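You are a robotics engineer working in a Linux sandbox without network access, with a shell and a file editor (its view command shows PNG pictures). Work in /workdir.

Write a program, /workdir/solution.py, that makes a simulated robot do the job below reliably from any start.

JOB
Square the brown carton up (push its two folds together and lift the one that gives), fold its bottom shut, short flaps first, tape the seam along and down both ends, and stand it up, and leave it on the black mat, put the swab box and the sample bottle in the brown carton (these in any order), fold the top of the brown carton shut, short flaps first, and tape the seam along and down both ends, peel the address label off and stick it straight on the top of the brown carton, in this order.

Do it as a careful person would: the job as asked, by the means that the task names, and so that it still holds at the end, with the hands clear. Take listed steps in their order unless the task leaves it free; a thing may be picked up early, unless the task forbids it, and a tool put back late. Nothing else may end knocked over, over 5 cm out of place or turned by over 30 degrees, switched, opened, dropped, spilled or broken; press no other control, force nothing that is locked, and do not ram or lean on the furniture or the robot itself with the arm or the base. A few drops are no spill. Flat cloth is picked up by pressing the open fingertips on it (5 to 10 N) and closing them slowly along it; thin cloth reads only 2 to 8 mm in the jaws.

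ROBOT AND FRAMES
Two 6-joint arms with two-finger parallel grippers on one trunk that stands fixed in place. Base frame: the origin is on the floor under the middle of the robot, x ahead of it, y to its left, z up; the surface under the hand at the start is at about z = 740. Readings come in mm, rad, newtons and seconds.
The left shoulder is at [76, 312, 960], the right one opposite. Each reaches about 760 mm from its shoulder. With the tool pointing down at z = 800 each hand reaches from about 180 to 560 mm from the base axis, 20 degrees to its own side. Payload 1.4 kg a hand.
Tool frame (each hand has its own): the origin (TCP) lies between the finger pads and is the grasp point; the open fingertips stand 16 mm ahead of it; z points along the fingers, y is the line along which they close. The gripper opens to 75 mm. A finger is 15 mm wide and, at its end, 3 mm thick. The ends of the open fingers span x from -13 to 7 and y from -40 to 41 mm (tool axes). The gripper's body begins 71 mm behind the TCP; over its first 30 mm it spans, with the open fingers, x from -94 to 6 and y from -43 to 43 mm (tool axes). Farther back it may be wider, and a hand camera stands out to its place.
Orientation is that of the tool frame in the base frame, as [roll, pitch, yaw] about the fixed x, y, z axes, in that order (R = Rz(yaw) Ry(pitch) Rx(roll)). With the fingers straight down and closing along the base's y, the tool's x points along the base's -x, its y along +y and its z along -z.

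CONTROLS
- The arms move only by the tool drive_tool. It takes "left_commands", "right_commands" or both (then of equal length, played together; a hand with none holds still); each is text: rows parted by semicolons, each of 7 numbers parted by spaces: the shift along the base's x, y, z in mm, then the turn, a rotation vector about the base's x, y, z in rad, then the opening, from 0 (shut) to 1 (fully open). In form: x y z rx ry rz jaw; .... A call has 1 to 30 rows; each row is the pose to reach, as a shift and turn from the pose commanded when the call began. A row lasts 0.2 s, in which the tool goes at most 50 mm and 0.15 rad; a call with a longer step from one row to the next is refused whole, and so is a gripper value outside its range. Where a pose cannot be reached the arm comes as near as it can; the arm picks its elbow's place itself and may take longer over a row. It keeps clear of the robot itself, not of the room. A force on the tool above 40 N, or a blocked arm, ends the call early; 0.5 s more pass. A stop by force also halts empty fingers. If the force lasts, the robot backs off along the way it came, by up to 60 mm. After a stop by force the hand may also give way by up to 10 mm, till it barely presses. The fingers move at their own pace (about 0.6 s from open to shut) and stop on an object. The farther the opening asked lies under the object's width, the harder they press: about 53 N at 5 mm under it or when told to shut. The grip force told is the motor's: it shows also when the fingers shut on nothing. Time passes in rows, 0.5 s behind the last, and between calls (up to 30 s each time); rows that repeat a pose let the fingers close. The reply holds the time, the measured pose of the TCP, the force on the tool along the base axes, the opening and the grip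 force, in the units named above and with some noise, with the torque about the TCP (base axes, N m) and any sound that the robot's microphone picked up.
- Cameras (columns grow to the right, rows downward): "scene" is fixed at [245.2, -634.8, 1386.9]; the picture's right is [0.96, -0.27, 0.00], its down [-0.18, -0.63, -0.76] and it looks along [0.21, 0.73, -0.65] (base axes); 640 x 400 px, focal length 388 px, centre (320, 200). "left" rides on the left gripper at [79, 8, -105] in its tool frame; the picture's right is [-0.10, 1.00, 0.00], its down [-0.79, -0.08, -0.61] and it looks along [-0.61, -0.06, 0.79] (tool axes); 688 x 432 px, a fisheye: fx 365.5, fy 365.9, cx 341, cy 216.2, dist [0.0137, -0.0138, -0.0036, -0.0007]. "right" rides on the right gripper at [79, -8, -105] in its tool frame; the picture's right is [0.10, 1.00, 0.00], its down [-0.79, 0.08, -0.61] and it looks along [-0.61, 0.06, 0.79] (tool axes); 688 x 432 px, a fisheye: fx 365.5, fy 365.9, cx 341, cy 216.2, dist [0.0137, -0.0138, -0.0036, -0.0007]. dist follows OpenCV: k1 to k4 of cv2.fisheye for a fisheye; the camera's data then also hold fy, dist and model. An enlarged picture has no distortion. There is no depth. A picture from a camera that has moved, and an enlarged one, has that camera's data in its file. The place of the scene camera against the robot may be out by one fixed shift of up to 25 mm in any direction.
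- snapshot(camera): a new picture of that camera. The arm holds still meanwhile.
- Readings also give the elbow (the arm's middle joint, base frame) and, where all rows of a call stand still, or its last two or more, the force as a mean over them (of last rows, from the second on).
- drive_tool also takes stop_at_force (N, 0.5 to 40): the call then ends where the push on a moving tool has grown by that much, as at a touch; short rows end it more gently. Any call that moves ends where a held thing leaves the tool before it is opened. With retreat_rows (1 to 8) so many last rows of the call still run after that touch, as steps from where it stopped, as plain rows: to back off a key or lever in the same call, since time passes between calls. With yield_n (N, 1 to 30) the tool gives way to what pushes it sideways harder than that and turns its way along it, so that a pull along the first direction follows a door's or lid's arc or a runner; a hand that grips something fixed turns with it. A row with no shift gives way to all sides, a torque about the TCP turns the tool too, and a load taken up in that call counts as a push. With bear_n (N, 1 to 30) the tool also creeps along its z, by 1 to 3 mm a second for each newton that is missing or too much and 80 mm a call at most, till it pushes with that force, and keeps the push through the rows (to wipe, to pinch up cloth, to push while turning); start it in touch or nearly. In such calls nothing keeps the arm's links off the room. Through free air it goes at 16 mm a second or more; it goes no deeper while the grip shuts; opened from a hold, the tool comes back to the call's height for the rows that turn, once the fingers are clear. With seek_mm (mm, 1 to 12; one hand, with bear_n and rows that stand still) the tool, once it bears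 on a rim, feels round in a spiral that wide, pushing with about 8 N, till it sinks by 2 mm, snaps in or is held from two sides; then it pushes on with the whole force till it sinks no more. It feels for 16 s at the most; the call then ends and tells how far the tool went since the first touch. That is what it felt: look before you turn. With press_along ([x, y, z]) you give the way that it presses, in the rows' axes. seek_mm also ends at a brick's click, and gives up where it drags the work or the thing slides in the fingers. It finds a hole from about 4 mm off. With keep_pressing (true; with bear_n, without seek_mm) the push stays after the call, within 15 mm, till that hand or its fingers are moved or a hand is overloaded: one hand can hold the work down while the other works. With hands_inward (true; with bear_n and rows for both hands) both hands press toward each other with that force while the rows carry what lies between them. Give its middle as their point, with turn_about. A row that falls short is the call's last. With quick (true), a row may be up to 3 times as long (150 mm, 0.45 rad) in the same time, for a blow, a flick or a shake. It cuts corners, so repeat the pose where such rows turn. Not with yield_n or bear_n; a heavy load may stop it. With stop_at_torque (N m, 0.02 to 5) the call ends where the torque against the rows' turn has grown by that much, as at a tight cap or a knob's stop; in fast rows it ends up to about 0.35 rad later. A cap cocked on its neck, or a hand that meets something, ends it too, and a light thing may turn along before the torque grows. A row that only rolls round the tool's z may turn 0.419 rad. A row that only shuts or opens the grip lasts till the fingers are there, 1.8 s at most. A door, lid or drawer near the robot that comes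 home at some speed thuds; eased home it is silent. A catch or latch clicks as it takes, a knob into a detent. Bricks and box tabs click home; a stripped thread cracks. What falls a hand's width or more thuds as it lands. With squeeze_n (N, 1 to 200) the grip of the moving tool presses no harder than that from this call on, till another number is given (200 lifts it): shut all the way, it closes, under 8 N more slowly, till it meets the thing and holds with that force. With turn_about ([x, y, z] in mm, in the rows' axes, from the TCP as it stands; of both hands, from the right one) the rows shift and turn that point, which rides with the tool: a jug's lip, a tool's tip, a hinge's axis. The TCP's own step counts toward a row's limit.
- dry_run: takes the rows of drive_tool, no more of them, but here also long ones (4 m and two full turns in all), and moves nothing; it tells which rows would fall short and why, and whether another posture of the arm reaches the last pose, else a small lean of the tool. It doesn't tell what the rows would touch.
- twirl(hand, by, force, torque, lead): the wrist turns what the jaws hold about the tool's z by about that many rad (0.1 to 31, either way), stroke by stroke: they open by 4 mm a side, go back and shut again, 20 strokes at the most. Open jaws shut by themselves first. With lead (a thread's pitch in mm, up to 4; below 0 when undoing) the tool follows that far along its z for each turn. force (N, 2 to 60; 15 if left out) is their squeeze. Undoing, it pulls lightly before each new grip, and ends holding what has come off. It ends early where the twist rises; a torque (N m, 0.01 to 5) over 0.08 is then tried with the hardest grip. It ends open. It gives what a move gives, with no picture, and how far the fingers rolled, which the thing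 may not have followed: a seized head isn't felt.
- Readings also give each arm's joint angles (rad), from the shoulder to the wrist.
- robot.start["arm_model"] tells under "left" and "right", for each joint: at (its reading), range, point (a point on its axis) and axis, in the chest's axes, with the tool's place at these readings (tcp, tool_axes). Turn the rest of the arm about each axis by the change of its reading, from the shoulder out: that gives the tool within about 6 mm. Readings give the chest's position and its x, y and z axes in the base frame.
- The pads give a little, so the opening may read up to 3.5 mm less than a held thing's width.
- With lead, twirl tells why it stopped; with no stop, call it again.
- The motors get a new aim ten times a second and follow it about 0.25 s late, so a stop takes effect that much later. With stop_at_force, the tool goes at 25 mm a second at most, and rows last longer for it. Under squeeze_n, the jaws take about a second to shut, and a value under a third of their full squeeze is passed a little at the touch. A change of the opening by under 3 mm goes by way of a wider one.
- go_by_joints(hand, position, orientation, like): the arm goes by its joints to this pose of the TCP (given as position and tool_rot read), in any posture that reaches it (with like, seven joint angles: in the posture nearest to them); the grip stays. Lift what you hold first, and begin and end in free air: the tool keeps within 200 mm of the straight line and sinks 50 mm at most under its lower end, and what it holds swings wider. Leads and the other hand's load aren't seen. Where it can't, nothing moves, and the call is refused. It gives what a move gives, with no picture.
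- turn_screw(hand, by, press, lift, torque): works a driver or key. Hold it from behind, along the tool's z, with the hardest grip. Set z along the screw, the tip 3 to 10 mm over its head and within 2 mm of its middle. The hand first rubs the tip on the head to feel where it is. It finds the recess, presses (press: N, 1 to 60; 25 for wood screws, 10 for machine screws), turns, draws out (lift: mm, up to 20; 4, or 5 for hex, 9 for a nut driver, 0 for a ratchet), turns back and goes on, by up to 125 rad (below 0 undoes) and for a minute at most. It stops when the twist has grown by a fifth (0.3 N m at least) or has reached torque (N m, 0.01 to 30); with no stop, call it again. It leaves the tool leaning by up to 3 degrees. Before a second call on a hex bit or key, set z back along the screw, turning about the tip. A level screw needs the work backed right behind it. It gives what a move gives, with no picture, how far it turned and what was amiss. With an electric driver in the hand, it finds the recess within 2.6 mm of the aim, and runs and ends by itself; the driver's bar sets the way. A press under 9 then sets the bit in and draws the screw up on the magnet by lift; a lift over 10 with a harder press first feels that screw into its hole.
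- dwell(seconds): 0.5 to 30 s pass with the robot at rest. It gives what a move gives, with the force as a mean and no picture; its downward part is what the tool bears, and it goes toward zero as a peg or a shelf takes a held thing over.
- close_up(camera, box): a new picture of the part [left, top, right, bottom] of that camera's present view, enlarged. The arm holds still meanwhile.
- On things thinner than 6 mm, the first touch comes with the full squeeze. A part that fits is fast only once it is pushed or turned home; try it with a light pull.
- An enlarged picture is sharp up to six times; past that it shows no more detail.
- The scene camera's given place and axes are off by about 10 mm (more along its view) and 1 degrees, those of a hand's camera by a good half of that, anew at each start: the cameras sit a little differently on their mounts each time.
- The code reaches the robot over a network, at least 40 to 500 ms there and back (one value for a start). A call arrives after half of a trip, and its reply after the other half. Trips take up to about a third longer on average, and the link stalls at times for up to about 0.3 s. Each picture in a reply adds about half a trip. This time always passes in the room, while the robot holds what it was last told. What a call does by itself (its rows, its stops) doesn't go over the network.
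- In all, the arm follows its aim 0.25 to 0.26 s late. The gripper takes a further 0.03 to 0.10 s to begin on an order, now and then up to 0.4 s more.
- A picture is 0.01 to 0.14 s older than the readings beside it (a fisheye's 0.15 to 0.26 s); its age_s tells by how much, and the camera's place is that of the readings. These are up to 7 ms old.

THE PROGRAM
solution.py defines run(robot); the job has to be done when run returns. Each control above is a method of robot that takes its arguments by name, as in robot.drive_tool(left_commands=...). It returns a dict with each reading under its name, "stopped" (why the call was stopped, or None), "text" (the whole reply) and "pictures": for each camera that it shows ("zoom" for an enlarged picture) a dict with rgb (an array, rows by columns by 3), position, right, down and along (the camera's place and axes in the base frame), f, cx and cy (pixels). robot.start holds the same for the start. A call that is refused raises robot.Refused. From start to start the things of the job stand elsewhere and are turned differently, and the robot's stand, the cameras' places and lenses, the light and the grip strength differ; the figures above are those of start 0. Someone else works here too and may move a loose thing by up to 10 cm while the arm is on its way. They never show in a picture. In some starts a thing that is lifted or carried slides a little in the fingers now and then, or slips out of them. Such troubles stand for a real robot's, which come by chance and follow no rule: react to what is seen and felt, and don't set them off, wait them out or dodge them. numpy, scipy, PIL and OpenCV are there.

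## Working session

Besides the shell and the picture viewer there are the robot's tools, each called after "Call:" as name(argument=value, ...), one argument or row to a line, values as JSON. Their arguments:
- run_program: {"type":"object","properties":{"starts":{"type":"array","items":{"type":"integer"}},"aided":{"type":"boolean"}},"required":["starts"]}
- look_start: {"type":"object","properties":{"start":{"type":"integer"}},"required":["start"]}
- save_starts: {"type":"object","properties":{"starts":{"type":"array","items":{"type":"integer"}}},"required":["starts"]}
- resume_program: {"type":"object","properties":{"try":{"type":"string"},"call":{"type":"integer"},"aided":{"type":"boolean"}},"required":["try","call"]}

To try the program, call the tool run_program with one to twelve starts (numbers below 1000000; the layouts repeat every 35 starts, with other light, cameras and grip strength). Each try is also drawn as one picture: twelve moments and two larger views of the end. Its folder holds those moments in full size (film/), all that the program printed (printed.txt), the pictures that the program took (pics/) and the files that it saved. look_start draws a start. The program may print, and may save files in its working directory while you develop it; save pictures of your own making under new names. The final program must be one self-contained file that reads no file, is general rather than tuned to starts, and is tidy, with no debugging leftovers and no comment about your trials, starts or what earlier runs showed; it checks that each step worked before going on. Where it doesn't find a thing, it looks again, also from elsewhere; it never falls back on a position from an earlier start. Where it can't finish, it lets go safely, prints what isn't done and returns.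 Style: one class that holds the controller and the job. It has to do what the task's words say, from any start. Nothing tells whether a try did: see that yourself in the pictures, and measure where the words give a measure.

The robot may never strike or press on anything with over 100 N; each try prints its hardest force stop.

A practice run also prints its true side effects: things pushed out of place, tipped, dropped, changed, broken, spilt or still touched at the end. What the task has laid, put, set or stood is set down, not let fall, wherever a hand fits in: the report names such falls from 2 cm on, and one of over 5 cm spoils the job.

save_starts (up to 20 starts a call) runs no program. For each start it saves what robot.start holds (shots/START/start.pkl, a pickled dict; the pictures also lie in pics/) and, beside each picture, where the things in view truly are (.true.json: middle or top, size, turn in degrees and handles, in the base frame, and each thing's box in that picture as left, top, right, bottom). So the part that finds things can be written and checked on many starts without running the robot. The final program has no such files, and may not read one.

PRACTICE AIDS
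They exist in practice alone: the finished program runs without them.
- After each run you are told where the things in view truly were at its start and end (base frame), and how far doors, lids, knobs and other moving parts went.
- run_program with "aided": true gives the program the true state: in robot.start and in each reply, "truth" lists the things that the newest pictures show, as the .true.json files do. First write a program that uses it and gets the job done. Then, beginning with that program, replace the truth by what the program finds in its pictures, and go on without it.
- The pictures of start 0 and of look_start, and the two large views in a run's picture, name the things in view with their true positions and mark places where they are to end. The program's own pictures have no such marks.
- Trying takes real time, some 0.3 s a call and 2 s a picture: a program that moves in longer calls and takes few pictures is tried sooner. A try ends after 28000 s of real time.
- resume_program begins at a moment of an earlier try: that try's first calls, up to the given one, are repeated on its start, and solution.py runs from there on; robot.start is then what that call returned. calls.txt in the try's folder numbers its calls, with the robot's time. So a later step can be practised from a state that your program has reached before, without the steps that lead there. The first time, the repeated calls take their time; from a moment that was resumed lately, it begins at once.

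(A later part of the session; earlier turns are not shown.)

```bash
cd /workdir; cat src/c_core.py
```

```text
class Packer:
    """The controller of both arms, and the job."""

    def __init__(self, robot):
        self.robot = robot
        self.rng = np.random.default_rng(0)
        self.arms = {hand: SimpleNamespace(side=side, fix=NO_FIX, jaw=1.0, weight=0.0, balance=ZERO,
                                           held=None, cargo=np.zeros((0, 4)), colours=[], visited=[], apexes=None)
                     for hand, side in SIDES.items()}
        self.places = {}  # where each thing was last seen
        self.homes = {}  # where it was first picked up
        self.solids = {}  # what the arms keep clear of
        self.sightings = []  # edges of known outlines in pictures, for the calibration
        self.sighted_flat = None  # where the flat carton lay in them
        self.views = []  # the latest pictures of the carton
        self.stage = None  # where the gun lies between its uses
        self.taped = None  # the height of the seam that has got its tape last
        self.read(robot.start)
        for hand, arm in self.arms.items():
            self.rest(hand)
            picture = robot.start["pictures"][hand]
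            p, R = arm.sent
            axes = Rotation.from_matrix(np.c_[picture["right"], picture["down"], picture["along"]]).as_matrix()
            arm.mount = (picture["position"] - p) @ R, R.T @ axes
            lens = [[picture["f"], 0, picture["cx"]], [0, picture["fy"], picture["cy"]], [0, 0, 1]]
            pinhole = [[FOCAL, 0, MIDDLE[0]], [0, FOCAL, MIDDLE[1]], [0, 0, 1]]
            arm.lens = cv2.fisheye.initUndistortRectifyMap(
                np.array(lens), np.array(picture["dist"], float), np.eye(3), np.array(pinhole), (WIDTH, HEIGHT),
                cv2.CV_32FC1)

    # ------------------------------------------------------------------------- moving

    def call(self, control, **arguments):
        reply = getattr(self.robot, control)(**arguments)
        if "left_tool_rot" in reply:
            self.read(reply)
        return reply

    def read(self, reply):
        self.reply = {key: value for key, value in reply.items() if key != "pictures"}
        for hand, arm in self.arms.items():
            R = Rotation.from_euler("xyz", reply[hand + "_tool_rot"]).as_matrix()
            arm.q = inverse(arm.side, NO_FIX, np.array(reply[hand + "_position"]), R)[0]
            arm.width = reply[hand + "_width"]

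    def rest(self, hand):
        """Takes the arm's measured pose as the commanded one."""
        arm = self.arms[hand]
        pose = forward(arm.side, NO_FIX, arm.q)
        arm.sent, arm.ordered, arm.goal, arm.force, arm.bias = (pose.p, pose.R), arm.q, arm.q, ZERO, np.zeros(6)

    def pose(self, hand, q=None):
        arm = self.arms[hand]
        return forward(arm.side, arm.fix, arm.q if q is None else q)

    def where(self, hand, point=TIP):
        pose = self.pose(hand)
        return pose.p + pose.R @ point

    def joints(self, hand, target):
        arm = self.arms[hand]
        return inverse(arm.side, arm.fix, target.p - target.R @ target.point, target.R)

    def order(self, hand, q, force=ZERO, point=TIP):
        """What the soft joints must be told so as to stand at q, bear their load and press with that force."""
        arm, pose = self.arms[hand], self.pose(hand, q)
        torque = 0
        for push, spot in ((force, point), (arm.weight * Z, arm.balance)):
            lever = (pose.p + pose.R @ spot)[..., None, :] - pose.origins
            torque = torque + (np.cross(pose.axes, lever) * push[..., None, :]).sum(-1)
        return np.clip(q + torque / STIFFNESS + arm.bias, LOWEST + 0.7, HIGHEST - 0.7)

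    def drive(self, orders, jaws, hold=0, **options):
        """Plays lists of joint orders and openings, with rows between where a step would be too long."""
        marks = {hand: np.c_[np.vstack([self.arms[hand].ordered, q]), np.r_[self.arms[hand].jaw, jaws[hand]]]
                 for hand, q in orders.items()}
        counts = 1
        for hand, mark in marks.items():
            pose = forward(SIDES[hand], NO_FIX, np.linspace(mark[:-1, :6], mark[1:, :6], 9))
            turns = norm(spin_of((pose.R[1:] @ back(pose.R[:-1])).reshape(-1, 3, 3))).reshape(8, -1)
            steps = np.maximum(norm(np.diff(pose.p, axis=0)) / 44, turns / 7.8).max(0) * 8
            counts = np.maximum(counts, np.ceil(steps).astype(int))
        times = np.concatenate([k + np.arange(1, n + 1) / n for k, n in enumerate(counts)] + [[len(counts)] * hold])
        heard = ""
        while len(times):
            rows = {hand: vec(*(np.interp(times[:30], np.arange(len(mark)), column) for column in mark.T))
                    for hand, mark in marks.items()}
            poses = {hand: forward(SIDES[hand], NO_FIX, row[:, :6]) for hand, row in rows.items()}
            turns = {hand: np.radians(spin_of(pose.R @ self.arms[hand].sent[1].T)) for hand, pose in poses.items()}
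            count = min(np.argmax(np.r_[norm(turn) > 2.4, True]) for turn in turns.values())
            for hand, pose in poses.items():
                arm = self.arms[hand]
                table = np.c_[pose.p - arm.sent[0], turns[hand], rows[hand][:, 6]][:count]
                options[hand + "_commands"] = ";".join(" ".join("%.5f" % x for x in row) for row in table)
            reply = self.call("drive_tool", **options)
            for hand, pose in poses.items():
                arm = self.arms[hand]
                arm.sent = pose.p[count - 1], pose.R[count - 1]
                arm.ordered, arm.jaw = rows[hand][count - 1, :6], rows[hand][count - 1, 6]
            if reply["stopped"] or "out of reach" in reply["text"]:
                for hand in marks:
                    self.rest(hand)
                raise RuntimeError("a move was cut short: %s" % (reply["stopped"] or "out of reach"))
            heard += "".join(line for line in reply["text"].splitlines() if line.startswith("heard"))
            times = times[count:]
        return heard

    def move(self, speed=30, hold=0, **ways):
        """Moves the hands in straight lines through their aims, at so many mm a row."""
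        ways = {hand: way if isinstance(way, list) else [way] for hand, way in ways.items()}
        orders, jaws = {hand: [] for hand in ways}, {hand: [self.arms[hand].jaw] for hand in ways}
        state = {hand: (self.arms[hand].goal, self.arms[hand].force) for hand in ways}
        for leg in range(max(map(len, ways.values()))):
            spans, count = {}, 1
            for hand, way in ways.items():
                target, pose = way[min(leg, len(way) - 1)], self.pose(hand, state[hand][0])
                shift, turn = target.p - pose.p - pose.R @ target.point, spin_of(target.R @ pose.R.T)
                spans[hand] = target, shift, turn
                count = max(count, norm(shift) / speed, norm(turn) / 6, norm(target.force - state[hand][1]) / 6)
            to_go = np.linspace(1, 0, int(np.ceil(count)) + 1)[1:, None]
            for hand, (target, shift, turn) in spans.items():
                q, slack = self.joints(hand, aim(target.p - to_go * shift, spin(-to_go * turn) @ target.R,
                                                 point=target.point))
                if slack.min() < -1:
                    raise RuntimeError("the %s hand cannot reach %s" % (hand, target.p.round()))
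                force = target.force + to_go * (state[hand][1] - target.force)
                orders[hand] += list(self.order(hand, q, force, target.point))
                jaw = jaws[hand][-1] if target.jaw is None else target.jaw
                jaws[hand] += list(jaw + to_go[:, 0] * (jaws[hand][-1] - jaw))
                state[hand] = q[-1], target.force
        for hand in ways:
            self.arms[hand].goal, self.arms[hand].force = state[hand]
        return self.drive(orders, {hand: jaw[1:] for hand, jaw in jaws.items()}, hold)

    def lag(self, hand, point=TIP):
        """From where the point of the tool is to where it should be."""
        goal = self.pose(hand, self.arms[hand].goal)
        return goal.p + goal.R @ point - self.where(hand, point)

    def trim(self, hand, point=TIP, touching=None, gain=0.8):
        """Makes the next orders allow for the lag, except along the direction of a touch."""
        arm = self.arms[hand]
        if touching is None:
            arm.bias = arm.bias + gain * (arm.goal - arm.q)
        else:
            lag, goal = self.lag(hand, point), self.pose(hand, arm.goal)
            lag = lag - touching * (lag @ touching)
            arm.bias = arm.bias + gain * (inverse(arm.side, arm.fix, goal.p + lag, goal.R)[0] - arm.goal)

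    def reach(self, speed=20, within=1.5, **targets):
        """Moves through free air and corrects until the hands are there."""
        for _ in range(4):
            self.move(speed, 1, **targets)
            if all(norm(self.lag(hand, target.point)) < within for hand, target in targets.items()):
                return
            for hand in targets:
                self.trim(hand)

    def grip(self, hand, jaw, squeeze=200):
        """Only opens or shuts the fingers; gives the opening in mm."""
        def drive():
            self.drive({hand: [self.arms[hand].ordered]}, {hand: [jaw]}, 5 if jaw == 0 else 2, squeeze_n=squeeze)

        if not self.attempt(drive):
            drive()
        return self.arms[hand].width

    # ------------------------------------------------------------------------- planning

    def balls(self, hand, q=None, jaw=None, bare=False):
        """The balls that fill an arm and, unless bare, what it carries."""
        arm = self.arms[hand]
        own = hand_balls(arm.jaw if jaw is None else jaw)
        return arm_balls(self.pose(hand, q), own if bare else np.vstack([arm.cargo, own]))

    def obstacles(self, ignore=()):
        return [box for name, boxes in self.solids.items() if name not in ignore for box in boxes]

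    def room(self, hand, q, jaw=None, ignore=()):
        """The gap between the arm in these postures and the table, the things, itself and the other arm."""
        centres, radii = self.balls(hand, q, jaw, "fingers" in ignore)
        gap = box_gap(centres[..., :-2, :], radii[:-2], [PLATFORM, *self.obstacles(ignore)])
        bulky = radii > (9 if "fingers" in ignore else 0)
        gap = np.minimum(gap, (centres[..., 2] - radii)[..., bulky].min(-1) - MAT_TOP)
        gap = np.minimum(gap, norm(centres[..., UPPER_ARM_BALLS, :] - centres[..., CAMERA_BALL, None, :]).min(-1) - 58)
        if "fingers" not in ignore:
            gap = np.minimum(gap, box_gap(centres[..., MOTOR_BALLS, :], 55, self.obstacles(ignore)))
        if "arm" not in ignore:
            side, other = SIDES[hand], OTHER[hand]
            gap = np.minimum(gap, ball_gap(centres, radii, *self.balls(other)) - 12)
            gap = np.minimum(gap, ball_gap(*link_balls(side, q), *link_balls(-side, self.arms[other].q)) - 32)
        return gap

    def route(self, hand, goal, jaw, hints, wide, leash):
        """Postures that lead to the goal, so wide of everything, by a lazy search of a random road map.

        The hand strays from the box between its start and its goal by no more than the leash.
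        """
        arm = self.arms[hand]
        ends = np.array([arm.goal, goal])
        pose = self.pose(hand, ends)

        def room(q):
            stray = np.abs(self.pose(hand, q).p - pose.p.mean(0)) - np.ptp(pose.p, axis=0) / 2
            return np.minimum(self.room(hand, q, jaw), wide + leash - stray.max(-1))

        clear = [inverse(arm.side, arm.fix, pose.p + way * far, pose.R)
                 for way in (Z, -pose.R[..., 2], unit(Z - pose.R[..., 2])) for far in (30, 70, 120, 180)]
        between = np.linspace(*ends, 110) + self.rng.normal(size=(110, 6)) * (25, 0, 0, 0, 20, 15)
        between[:, 1:4] = self.rng.uniform((-50, 35, -25), (45, 125, 84), (110, 3))
        near = np.linspace(*ends, 70) + self.rng.normal(size=(70, 6)) * 13 - (0, 10, 5, 0, 0, 0)
        nodes = np.vstack([q[slack > 3] for q, slack in clear] + [between, near, *hints])
        nodes = nodes.clip(LOWEST + (4, 4, 36, 4, 12, 4), HIGHEST - (4, 4, 4, 4, 12, 4))
        nodes = np.vstack([ends, nodes[room(nodes) > wide / 2]])
        start_gaps = room(ends)
        cost = cdist(nodes * SWEEP, nodes * SWEEP) + 60
        checked = set()
        for _ in range(500):
            distance, before = dijkstra(cost, indices=1, return_predecessors=True)
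            if distance[0] > 1e5:
                break
            path = [0]
            while path[-1] != 1:
                path.append(before[path[-1]])
            for i, j in zip(path, path[1:]):
                if (i, j) not in checked:
                    q = np.linspace(nodes[i], nodes[j], int(cost[i, j] / 22))
                    needed = np.minimum(wide, (start_gaps - 2 + wide / 150 * cdist(q * SWEEP, ends * SWEEP)).min(1))
                    if (room(q) < needed).any():
                        cost[i, j] = cost[j, i] = np.inf
                        break
                    checked.add((i, j))
            else:
                return nodes[path[1:]]
        return None

    def paced(self, hand, start, end, jaw):
        """Rows from one posture to another: short near both ends, near obstacles, and where the arm is stretched.

        A held thing is carried briskly, since its weight turns it in the fingers as time goes by.
        """
        length, shares = norm((end - start) * SWEEP), np.linspace(0, 1, 41)
        q = np.linspace(start, end, 41)
        paces = np.min([self.room(hand, q, jaw), 2 * q[:, 2] - 55, 22 + length * (0.5 - np.abs(shares - 0.5)) / 2], 0)
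        paces = np.minimum(paces[1:], paces[:-1]).clip(170 if self.arms[hand].held else 18, 170)
        rows = np.r_[0, np.cumsum(length / 40 / paces)]
        shares = np.interp(np.linspace(0, rows[-1], 2 + int(rows[-1]))[1:], rows, shares)
        return start + shares[:, None] * (end - start)

    def travel(self, hand, goal, jaw=None, hints=(), hold=0):
        """Takes one arm round all obstacles to a posture or an aim."""
        arm = self.arms[hand]
        if isinstance(goal, SimpleNamespace):
            jaw, (goal, slack) = goal.jaw, self.joints(hand, goal)
            if slack < -1:
                raise RuntimeError("the %s hand cannot reach its next pose" % hand)
        jaw = arm.jaw if jaw is None else jaw
        if arm.held and jaw > 0:
            raise RuntimeError("the %s hand is not free" % hand)
        opening = arm.width / 75 if arm.held else jaw
        leashed = [(38, 110), (30, 150), (22, 150)] if arm.held else []
        for wide, leash in leashed + [(wide, np.inf) for wide in (22, 22, 14, 8, 3)]:
            path = self.route(hand, goal, opening, hints, wide, leash)
            if path is not None:
                break
        else:
            raise RuntimeError("the %s hand finds no free way" % hand)
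        marks = np.vstack([arm.goal, path])
        shutting = [arm.goal] * 3 * bool(jaw < arm.jaw - 0.3)
        path = np.vstack(shutting + [self.paced(hand, start, end, opening) for start, end in zip(marks, path)])
        arm.goal, arm.force, arm.bias = goal, ZERO, np.zeros(6)
        self.drive({hand: self.order(hand, path)}, {hand: [jaw] * len(path)}, hold)
        return marks

    def park(self, hand):
        """Draws the arm back to its own side, above the robot's platform."""
        posture = vec(10 * SIDES[hand], -22, 118, 74, 0, 0)
        if (self.arms[hand].goal != posture).any():
            self.travel(hand, posture)

    def bring(self, **targets):
        """Takes both hands to their aims, one after the other."""
        for hand, other in (("left", "right"), ("right", "left")):
            if self.room(hand, self.joints(hand, targets[hand])[0], ignore=[*self.solids, "fingers"]) > 15:
                self.travel(hand, targets[hand])
                self.travel(other, targets[other])
                return
        self.park("right")
        self.travel("left", targets["left"])
        self.travel("right", targets["right"])

    def leeway(self, ways, ignore=(), other_arm=False, work=()):
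        """For each variant of the hands' aims: the least of the room round the arms and thrice the joints' slack.

        The work is solids that only the fingers may come near.
        """
        worst = np.inf
        for hand, way in ways.items():
            for target in way:
                q, slack = self.joints(hand, target)
                room = self.room(hand, q, target.jaw, ["fingers", *ignore] + ["arm"] * (not other_arm))
                worst = np.minimum(worst, np.minimum(3 * slack - 10 * (slack < 0), room))
                if work:
                    centres, radii = self.balls(hand, q, target.jaw)
                    worst = np.minimum(worst, box_gap(centres[..., radii > 8, :], radii[radii > 8], work))
        return worst

    def apart(self, aims):
        """The gap between the two arms at these aims."""
        (left, left_radii), (right, right_radii) = (self.balls(hand, self.joints(hand, aims[hand])[0], 0)
                                                    for hand in SIDES)
        squares = (left ** 2).sum(-1)[..., None] + (right ** 2).sum(-1)[..., None, :] - 2 * left @ back(right)
        return (np.sqrt(np.abs(squares)) - left_radii[:, None] - right_radii).min((-1, -2))

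    def choose(self, leeway, liked, low, high, enough=25):
        """Of a plan's settings within bounds, those with enough leeway that lie nearest to the liked ones."""
        liked, low, high = (np.array(values, float) for values in (liked, low, high))

        def score(settings):
            inside = settings.clip(low, high)
            cost = (((settings - liked) / (high - low + 1e-6)) ** 2).sum(1)
            return np.minimum(leeway(*inside.T), enough) - 12 * cost

        best = climb(score, (low + high) / 2, (high - low) / 2, self.rng, 500, 7)[0].clip(low, high)
        return best, float(leeway(*best[:, None])[0])

    # ------------------------------------------------------------------------- seeing

    def eye(self, hand, q, fix=None):
        """The pose of a hand's camera."""
        arm = self.arms[hand]
        fix = arm.fix if fix is None else fix
        pose, (p, R) = forward(arm.side, fix, q), nudged(arm.mount, fix[12:])
        return pose.p + pose.R @ p, pose.R @ R

    def develop(self, hand, picture):
        """Redraws a picture without distortion, in colours taken against the table's, with the arms masked."""
        arm = self.arms[hand]
        rgb = cv2.remap(np.asarray(picture["rgb"], np.float32), *arm.lens, cv2.INTER_LINEAR, borderValue=(-999,) * 3)
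        outside = rgb[..., 0] < 0
        rgb = np.maximum(rgb, 0)
        tone = np.log(cv2.GaussianBlur(rgb, (0, 0), 0.9) + 2)
        tones = np.stack([tone[..., 0] - tone[..., 1], tone[..., 1] - tone[..., 2], tone.mean(2)])
        own = np.zeros((HEIGHT, WIDTH), np.uint8)
        parts = [[(x, side * (arm.width / 2 + out), z) for z, ends, thick in sections for x in ends for out in (0, thick)]
                 for side in (1, -1)
                 for sections in (((17, (-6, 8), 3), (-10, (-25, 8), 7)), ((-10, (-25, 8), 7), (-58, (-60, 4), 27)))]
        for part in parts + [grid((-94, 6), (-50, 50), (-61, -63))]:
            pixels = project(nudged(arm.mount, arm.fix[12:]), np.array(part, float))
            cv2.fillConvexPoly(own, cv2.convexHull(pixels.astype(np.int32)), 1)
        grey = np.median(tones[:, (own > 0) & ~outside][:, ::7], 1)
        few = tones[:, ~outside][:, ::23]
        pale = (np.abs(few[0] + few[1] - grey[0] - grey[1] - 0.08) < 0.13) & (few[2] > np.percentile(few[2], 72))
        if pale.mean() > 0.03:
            arm.colours.append(np.median(few[:, pale], 1))
        tones -= np.median(arm.colours or [grey + (0.02, 0.08, 1.2)], 0)[:, None, None]
        hidden = cv2.dilate(own | outside, np.ones((9, 9) if arm.apexes is not None else (27, 27), np.uint8))
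        eye = self.eye(hand, arm.q)
        centres, radii = self.balls(OTHER[hand], bare=True)
        for pixel, centre, radius in zip(project(eye, centres), (centres - eye[0]) @ eye[1], radii):
            if centre[2] > 0.35 * norm(centre):
                size = FOCAL * (radius + 10) * norm(centre) / centre[2] ** 2
                cv2.circle(hidden, (int(pixel[0]), int(pixel[1])), int(size), 1, -1)
        return SimpleNamespace(hand=hand, q=arm.q, eye=eye, rgb=rgb.round().astype(np.uint8),
                               tones=tones.astype(np.float16), hidden=hidden > 0, sums={})

    def register(self, view, names, reaches=(10, 5, 3), spread=(4, 1)):
        """Fits a picture's camera pose to the edges of the mat or the flat carton, and notes them."""
        change, spread = np.zeros(6), np.repeat(spread, 3)
        for reach in reaches:
            parts = []
            for name in names:
                points, normals, kind, noise = RIMS[name]
                place = self.places[name]
                found, planes = find_edges(view, nudged(view.eye, change), at(place, points),
                                           normals @ rz(place[2]).T, kind, reach)
                count = found.sum()
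                parts.append((points[found], at(place, points[found]), planes[found], np.full(count, noise),
                              np.full(count, name == "flat")))
            points, spots, planes, noise, on_flat = (np.concatenate(column) for column in zip(*parts))
            if len(points) < 20:
                return False
            for _ in range(4):
                miss, slope = slopes(lambda x: misfit(nudged(view.eye, x), spots, planes) / noise, change)
                weighted = slope.T / (1 + (miss / (0.22 * reach)) ** 2)
                change = change - np.linalg.solve(weighted @ slope + np.diag(spread ** -2.0),
                                                  weighted @ miss + change / spread ** 2)
        good = np.flatnonzero(np.abs(miss) < 0.9)
        if len(good) < max(20, 0.6 * len(miss)):
            return False
        view.eye = nudged(view.eye, change)
        keep = self.rng.permutation(good)[:48]
        play = slope[keep] * PLAY
        whiten = np.linalg.inv(np.linalg.cholesky(np.eye(len(keep)) + play @ play.T)) / noise[keep]
        self.sightings.append(SimpleNamespace(hand=view.hand, q=view.q, points=points[keep], planes=planes[keep],
                                              on_flat=on_flat[keep], whiten=whiten))
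        return True

    def calibrate(self, flat_place):
        """Fits both arms' fixes and the mat's place to all sightings; gives the place of the sighted flat carton."""
        hands = list(self.arms)
        groups = [[s for s in self.sightings if s.hand == hand] for hand in hands]
        sizes = [len(s.points) for group in groups for s in group]

        def misses(x):
            parts, tips = [], []
            for hand, group, fix in zip(hands, groups, x[:36].reshape(2, 18)):
                if group:
                    eyes = zip(*self.eye(hand, np.array([s.q for s in group]), fix))
                    on_mat, on_flat = (rz(x[k + 2]).T for k in (36, 39))
                    for s, (p, R) in zip(group, eyes):
                        spots = np.where(s.on_flat[:, None], s.points @ on_flat + (x[39], x[40], 0),
                                         s.points @ on_mat + (x[36], x[37], 0))
                        parts.append(s.whiten @ (FOCAL * (unit((spots - p) @ R) * s.planes).sum(1)))
                arm = self.arms[hand]
                if arm.apexes is not None:
                    tips.append((project(nudged(arm.mount, fix[12:]), APEXES) - arm.apexes).ravel())
            return np.concatenate(parts + tips + [x[:36] / np.tile(FIX_SPREAD, 2), [x[38] / 2]])

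        x = np.r_[self.arms["left"].fix, self.arms["right"].fix, self.places["mat"], flat_place]
        for _ in range(4):
            miss, slope = slopes(misses, x)
            errors = np.array([(part ** 2).sum() for part in np.split(miss, np.cumsum(sizes))[:-1]])
            weights = np.ones(len(miss))
            weights[:sum(sizes)] = np.repeat(1 / (1 + errors / max(30, 3 * np.median(errors))), sizes)
            weighted = slope.T * weights
            step = np.linalg.solve(weighted @ slope + 1e-6 * np.eye(len(x)), weighted @ miss)
            x = x - step
            if np.abs(step).max() < 0.3:
                break
        self.arms["left"].fix, self.arms["right"].fix, self.places["mat"] = x[:18], x[18:36], x[36:39]
        return x[39:]

    def snap(self, hand):
        return self.develop(hand, self.call("snapshot", camera=hand)["pictures"][hand])

    def vantage(self, hand, target, distance, steep, inward, novelty):
        """A posture from which the camera has a free sight of the target, not far off and not used before."""
        arm, count = self.arms[hand], 4000
        facing = rz(-arm.side * self.rng.uniform(*inward, count)) @ ry(self.rng.uniform(*steep, count) - 90) @ DOWN
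        eyes = target - facing[..., 2] * self.rng.uniform(*distance, (count, 1))
        R = facing @ rz(self.rng.uniform(-180, 180, count)) @ ry(22)
        q, slack = inverse(arm.side, arm.fix, eyes - R @ arm.mount[0], R)
        usable = (slack > 6) & (np.abs(q[:, 4]) < 65)
        q, eyes = q[usable], eyes[usable]
        cost = norm((q - arm.q) * SWEEP)
        if arm.visited:
            cost -= novelty * cdist(q, arm.visited).min(1).clip(0, 60)
        others, sizes = self.balls(OTHER[hand], bare=True)
        screens = [box for box in self.obstacles() if box_gap(target[None], 25, [box]) > 0]
        for batch in np.array_split(np.argsort(cost), 1 + len(cost) // 50):
            sight = np.linspace(eyes[batch], np.broadcast_to(target, (len(batch), 3)), 12, axis=1)[:, :-1]
            free = (self.room(hand, q[batch], 1) > 30) & (ball_gap(sight, np.linspace(20, 90, 11), others, sizes) > 0)
            free &= box_gap(sight, 15, screens) > 0
            if free.any():
                arm.visited.append(q[batch[free.argmax()]])
                return arm.visited[-1]
        return None

    def peer(self, hand, target, distance=(290, 400), steep=(50, 88), inward=(-180, 180), novelty=6):
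        """Goes where the target can be seen and takes a picture; inward is the heading toward the other arm's side."""
        for ease in (0, 0, 0.3, 1, 2):
            goal = self.vantage(hand, target, distance + vec(0, 80 * ease), (steep + ease * vec(-10, 12)).clip(30, 88),
                                inward + ease * vec(-40, 40), novelty)
            if goal is not None:
                self.travel(hand, goal, 1, hold=1)
                return self.snap(hand)
            self.park(OTHER[hand])
        raise RuntimeError("the %s camera finds no free view" % hand)

    def look(self, hand, target, **options):
        """A picture of the target whose camera pose is fitted to the mat, which also refines the calibration."""
        view = self.peer(hand, target, **options)
        if self.register(view, ["mat"]):
            self.sighted_flat = self.calibrate(self.sighted_flat)
        return view

    def fit(self, views, shape, near, spread, first=1200, likely=lambda places: 1):
        """The place near another where a shape fits the pictures best, and its score."""
        best = climb(lambda places: match(views, shape, places) * likely(places), np.asarray(near, float), spread,
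                     self.rng, first)
        for view in views:
            view.sums.clear()
        return best

    def note(self, name, place, corners=None):
        """Remembers where a thing is, also as an obstacle."""
        self.places[name] = place
        self.solids[name] = [solid(place, part) for part in (BULK[name] if corners is None else [corners])]

    def find_apexes(self, hand, views):
        """Finds the open fingertips in the pictures: they are what stays dark in all."""
        arm = self.arms[hand]
        light = np.max([np.tensordot(vec(2, 2, 1), view.tones, 1) for view in views], 0)
        apexes = []
        for column, row in project(arm.mount, APEXES).astype(int):
            patch = cv2.resize(light[row - 30:row + 50, column - 40:column + 40], None, fx=4, fy=4)
            dark = np.percentile(patch[240:], 15)
            parts = cv2.connectedComponents((patch < dark + 0.55).astype(np.uint8))[1]
            rows, columns = np.nonzero(parts == np.bincount(parts[-1], minlength=2)[1:].argmax() + 1)
            if not len(rows) or rows.min() < 8 or (rows < rows.min() + 40).sum() > 2000:
                return
            apexes.append((column - 40.4 + columns[rows < rows.min() + 6].mean() / 4, row - 30.4 + rows.min() / 4))
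        if (np.abs(np.diff(apexes - project(arm.mount, APEXES), axis=0)) < (20, 7)).all():
            arm.apexes = np.array(apexes)
```

```bash
cd /workdir; cat src/d0_survey.py src/d1_square.py
```

```text
    # ------------------------------------------------------------------------- the survey

    def furnish(self, margin=0):
        """Places the furniture round the mat."""
        for name, corners in FURNITURE.items():
            middle, half, axes = solid(self.places["mat"], corners)
            self.solids[name] = [(middle, half + (margin, margin, 0), axes)]

    def survey(self):
        """Calibrates both arms on the flat carton and the mat."""
        for arm in self.arms.values():
            arm.fix, arm.apexes = NO_FIX, None
        self.solids = {}
        for heading in (0, 25, -25, None):
            view = self.snap("right")
            flat = self.fit([view], SHAPES["flat"], (420, -50, 0), (250, 250, 90))[0]
            right, seen = fill([view], SHAPES["flat"], flat)
            if right > 0.75 and seen > 0.3:
                break
            if heading is None:
                raise RuntimeError("the flat carton is not in sight")
            self.travel("right", aim((280, -200 + 4 * heading, 990), rz(heading) @ ry(-12) @ DOWN, 1), hold=1)
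        self.places["mat"], self.places["flat"], self.sightings = flat * (1, 1, 0), flat, []
        self.furnish(70)
        self.solids["things"] = [solid(flat * (1, 1, 0), block(600, 900, TABLE, 830))]
        views = []
        for hand in ("right", "left"):
            self.park(OTHER[hand])
            for count in range(9):
                view = self.peer(hand, at(self.places["flat"], 750 * Z), (330, 450), (45, 88), novelty=25)
                self.place_on_flat(view)
                views.append(view)
                if count >= 3:
                    self.find_apexes(hand, [view for view in views if view.hand == hand])
                if self.register(view, ["flat"], (14, 7, 4), (12, 3)):
                    self.places["flat"] = self.calibrate(self.places["flat"])
                if self.arms[hand].apexes is not None:
                    break
        for view in views:
            view.eye = self.eye(view.hand, view.q)
        self.places["mat"] = self.find_mat(views, self.places["flat"] * (1, 1, 0))
        for _ in range(2):
            self.sightings = []
            placed = [view for view in views if self.register(view, ["mat", "flat"], (12, 6, 3), (6, 1.5))]
            if len(placed) < 5:
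                raise RuntimeError("the mat's edges are not clear in the pictures")
            self.places["flat"] = self.sighted_flat = self.calibrate(self.places["flat"])
            for view in views:
                view.eye = self.eye(view.hand, view.q)
        self.furnish()
        self.places["flat"] = self.right_way_round(views, self.places["flat"])
        for hand, side in SIDES.items():
            views.append(self.look(hand, at(self.places["mat"], (40, 270 * side, 770))))
        for name, (_, middle, spread) in HAUNTS.items():
            self.note(name, self.fit(views, SHAPES[name], self.places["mat"] + middle, spread, 4000)[0])
        del self.solids["things"]
        self.note("carton", self.places["flat"], SHAPES["flat"][0][1])
        self.places["carton"] = at(self.places["flat"], 70 * Y) + self.places["flat"] * Z
        self.views = views  # dev

    def find_mat(self, views, near):
        """The place where most of the mat's rim shows a step from dark to pale."""
        points, normals = RIMS["mat"][:2]
        darks = [evidence(view, "dark") for view in views]

        def score(places):
            sides = [at(places[:, None], points + off * normals) for off in (-7, 7)]
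            total = 0
            for view, dark in zip(views, darks):
                inner, outer = (sample(dark, project(view.eye, side).clip(-1, WIDTH)) for side in sides)
                total = total + np.minimum(inner, -outer).clip(0).sum(1)
            return total

        return climb(score, near, (130, 130, 3), self.rng, 2500)[0]

    @staticmethod
    def right_way_round(views, flat):
        """Of the flat carton's two headings, the one that has the slots between its upper flaps at its left."""
        def slots(place):
            lines = grid(np.arange(22, 39, 2), np.r_[-112:-59:4, 60:113:4], [751])[:, (1, 0, 2)].reshape(9, -1, 3)
            depth = 0
            for view in views:
                pixels = project(view.eye, at(place, lines)).clip(-1, WIDTH)
                clear = sample(view.hidden.astype(np.float32), pixels).max(0) == 0
                light = sample(view.tones[2].astype(np.float32), pixels)[:, clear].sum(1)
                depth += np.median(light) - light.min()
            return depth

        return max((vec(*flat[:2], wrap(flat[2] + turn)) for turn in (0, 180)), key=slots)

    def place_on_flat(self, view):
        """Turns a picture's camera pose until the flat carton's silhouette fits."""
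        local = (at(self.places["flat"], SHAPES["flat"][0][1]) - view.eye[0]) @ view.eye[1]
        toward = unit(local.mean(0))

        def score(changes):
            moved = (local - changes[:, None, 3:] * toward) @ spin(changes[:, :3])
            return cover(view, "brown", project((ZERO, np.eye(3)), moved[:, None]))

        change = climb(score, np.zeros(4), (10, 10, 10, 30), self.rng)[0]
        view.sums.clear()
        view.eye = view.eye[0] + view.eye[1] @ toward * change[3], view.eye[1] @ spin(change[:3])

    # ------------------------------------------------------------------------- squaring

    def clear_of_things(self, place, points):
        """The gap between points of the carton at these places and the other things."""
        return box_gap(at(place[..., None, :], points), 0, self.obstacles(["carton"]))

    def views_of(self, place, height, inwards=((-180, 180),) * 2):
        """A picture of the carton from each hand."""
        return [self.look(hand, at(place, height * Z), distance=(350, 450), steep=(30, 62), inward=inward)
                for hand, inward in zip(SIDES, inwards)]

    def see_tube(self, near, *shapes):
        """Finds the untaped carton; gives its place, the angle by which it is open, and which shape it has."""
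        views = self.views_of(near, 790 if not shapes else 840)
        fits = {shape: climb(lambda x: match(views, [("brown", shape(x[:, 3:].clip(0, 135)), 1)], x[:, :3]),
                             np.r_[near, 65], (100, 100, 30, 68), self.rng, 3000, 13)
                for shape in shapes or [lying_tube]}
        shape = max(fits, key=lambda shape: fits[shape][1])
        place, angle = fits[shape][0][:3], fits[shape][0][3].clip(0, 135)
        self.note("carton", place, shape(angle))
        self.trace(shape.__name__, views, [("brown", shape(angle), 1)], place, angle)
        return place, angle, shape

    def squaring_leeway(self, x, y, yaw, along, pitch, left_lean, right_lean):
        place = vec(x, y, yaw)

        def tip(side, y, z, lean):
            return on(place, vec(along, y, z), leaning(side, pitch, lean), 0)

        ways = {"left": [tip(1, END + 16, z, left_lean) for z in (745, 800)],
                "right": [tip(-1, -258, z, right_lean) for z in (745, 790)] + [tip(-1, -38, 866, 10)]}
        for hand, side in SIDES.items():
            ways[hand].append(pinch(place, side, vec(-38, 0, 790), 25, 20))
        walls = np.vstack([grid(np.linspace(-120, 120, 7), [y], [z]) for y, z in ((-243, 748), (END, 748), (130, 815))])
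        on_table = x - (self.places["mat"][0] - 95)
        return np.minimum(self.leeway(ways, ["carton"]), np.minimum(self.clear_of_things(place, walls), on_table + 25))

    def squaring_hands(self, place):
        """Where along the folds the tips push, the hands' pitch and leans, and the leeway that this leaves."""
        return self.choose(lambda *hands: self.squaring_leeway(*(place + 0 * hands[0][:, None]).T, *hands),
                           *SQUARING_HANDS, 14)

    def align_flat(self, place):
        """Drags the flat carton until it can be opened where it lies; gives its place."""
        mat = self.places["mat"]
        bounds = (*place[:2], 0), (mat[0] - 70, mat[1] - 60, -13), (mat[0] + 90, mat[1] + 170, 13)
        for drags in range(12):
            site, best = self.choose(self.squaring_leeway, *np.hstack([bounds, SQUARING_HANDS]), 20)
            leeway = self.squaring_hands(place)[1]
            self.trace("site", site, best, place, leeway)
            if abs(place[2]) < 20 and leeway > min(10, best - 3) - drags:
                return place
            place = self.see_tube(self.drag(place, site[:3]))[0]
        raise RuntimeError("the flat carton does not come to a place where it can be opened")

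    def drag(self, place, site):
        """Slides the flat carton toward a site under both hands' fingertips; gives where it should then be."""
        start, site = (at(spot, (0, -70, 0)) + spot * Z for spot in (place, site))
        outline = np.vstack([rim(*FLAT_SIZE, 748)[0][::5], SHAPES["flat"][0][1][:4]])
        tight = max(0, 15 - self.clear_of_things(start, outline))

        def tips(side, goal, pitch, lean, share, z=753, force=0):
            line = (start + share * (goal - start)) * (1, 1, 0) + (share - 0.5) * (goal - start) * Z
            return aim(at(line, (0, 90 * side, z)), leaning(side, pitch, lean), 0, -force * Z)

        def leeway(x, y, yaw, pitch, lean):
            goal = vec(x, y, yaw)
            ways = both(lambda side: [tips(side, goal, pitch, lean, share, z) for share in (0, 1.1) for z in (753, 790)])
            gaps = [self.clear_of_things(start + share * (goal - start), outline) + tight * (1 - share)
                    for share in (0.25, 0.5, 0.75, 1)]
            return np.minimum(self.leeway(ways, ["carton"]), np.min(gaps, 0))

        low, high = start - (120, 120, 45), start + (120, 120, 45)
        *goal, pitch, lean = self.choose(leeway, (*site.clip(low, high), 10, 12), (*low, 5, 10), (*high, 45, 45), 12)[0]
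        goal = np.array(goal)
        self.trace("drag", start, goal, pitch, lean)
        self.bring(**both(lambda side: tips(side, goal, pitch, lean, 0, 790)))
        self.move(10, 1, **both(lambda side: [tips(side, goal, pitch, lean, 0, force=force) for force in (0, 5)]))
        self.move(10, 2, **both(lambda side: [tips(side, goal, pitch, lean, share, force=5)
                                              for share in (0.25, 0.5, 0.75, 1, 1.1)]))
        self.move(15, **both(lambda side: tips(side, goal, pitch, lean, 1.1, 790)))
        return at(goal, (0, 70, 0)) + goal * Z

    def square(self):
        """Opens the flat carton and bends its walls past square, so that they spring back to square."""
        place, angle, _ = self.see_tube(self.places["carton"])
        for higher in (0, -1.5, 1.5, 0, -2.5):
            if angle > 78:
                return
            if angle < 25:
                place = self.align_flat(place)
            self.open_tube(place, angle if angle > 12 else 0, higher)
            place, angle, _ = self.see_tube(place)
        if angle <= 78:
            raise RuntimeError("the carton does not stay open")

    def open_tube(self, place, angle, higher):
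        """Pushes the two folds together, lifts the one that gives, then squeezes on until the walls are past square.

        The flat carton gives only where the edges of both fingertips bear on the creases, between the two boards.
        """
        along, pitch, *leans = self.squaring_hands(place)[0]
        levels = np.array([745.0, 745.0])

        def squeeze(angle, push, tilt=0, rise=0, off=0, down=0):
            """Both folds, the carton being open by that angle and tilted up at its left."""
            slope = angle - tilt
            left = vec(along, -96 + 200 * cos(tilt) + off - rise ** 2 / 400, levels[0] + 200 * sin(tilt) + rise)
            right = vec(along, -104 - 140 * cos(slope) - off, levels[1] + 140 * sin(slope) - angle / 20)
            force = push * unit(right - left)
            return {"left": on(place, left, leaning(1, pitch, leans[0]), 0, force - down * Z),
                    "right": on(place, right, leaning(-1, pitch, max(10, leans[1] - angle / 4)), 0, -force - down * Z)}

        def arc(*angles):
            return [squeeze(angle, np.interp(angle, (30, 50, 70, 90), (13, 8.5, 6.5, 5))) for angle in angles]

        def play(*stages, hold=1):
            """Gives the distance between the fingertips."""
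            self.move(8, hold, **{hand: [stage[hand] for stage in stages] for hand in SIDES})
            return norm(self.where("left") - self.where("right"))

        def amiss(span, angle):
            """By how much the fingertips are farther apart than the folds should be."""
            return span - shut + 340 - np.hypot(200 + 140 * cos(angle), 140 * sin(angle))

        beside, shut = squeeze(angle, 0, off=12), 337
        self.bring(**{hand: shifted(target, 45 * Z) for hand, target in beside.items()})
        self.reach(**{hand: shifted(target, 10 * Z) for hand, target in beside.items()})
        if angle == 0:
            play(squeeze(0, 0, off=12, down=8), hold=2)
            tips = np.array([self.where(hand) for hand in SIDES])
            steps = (MAT_TOP - TABLE) * (np.abs(tips[:, 1] - self.places["mat"][1]) > MAT_SIZE[1] / 2 - 3)
            rises = np.array([3.8, 8 + higher]) - 5 * sin(np.array(leans)) - 6 * sin(pitch)
            levels = np.minimum(tips[:, 2] + steps, 744.5) + np.maximum(rises, 1.2)
            self.trace("floor", along, pitch, leans, steps, list(levels * 10))
            for off in (12, 12, 7, 2, -3):
                play(squeeze(0, 0, off=off))
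                self.trace("near", off)
                levels += [1.2 * (norm(self.lag(hand)) > 7) for hand in SIDES]
                for hand in SIDES:
                    self.trim(hand, touching=rz(place[2]) @ Y, gain=0.7)
            shut = play(squeeze(0, 5), squeeze(0, 12))
            self.trace("touch", shut)
            play(squeeze(0, 12, rise=20), squeeze(0, 25, rise=28), squeeze(0, 26, rise=40), hold=3)
            self.trace("lift")
            span = play(squeeze(0, 17, rise=50), squeeze(10, 16, rise=25), squeeze(20, 15), *arc(35), hold=2)
            self.trace("rock", span, amiss(span, 35))
            if not -14 < amiss(span, 35) < 8:
                play(squeeze(20, 8), squeeze(8, 6), squeeze(0, 3), squeeze(0, 0, off=15))
                return
        else:
            play(beside, squeeze(angle, 5))
        for step in range(max(50, int(angle) // 20 * 20 + 30), 111, 20):
            span = play(*arc(step - 10, step))
            self.trace("arc", step, amiss(span, step))
            if step < 60 and amiss(span, step) < -18:
                play(squeeze(step, 0, off=20))
                return
            if amiss(span, step) > 35:
                play(squeeze(step - 20, 1), squeeze(step - 30, 0, off=15))
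                return
        play(squeeze(122, 6, 8), squeeze(134, 6, 16), hold=35)
        self.trace("over")
        play(squeeze(122, 3, 8), squeeze(110, 2), squeeze(98, 1), squeeze(86, 0), squeeze(84, 0, off=12))
        self.trace("off")
```

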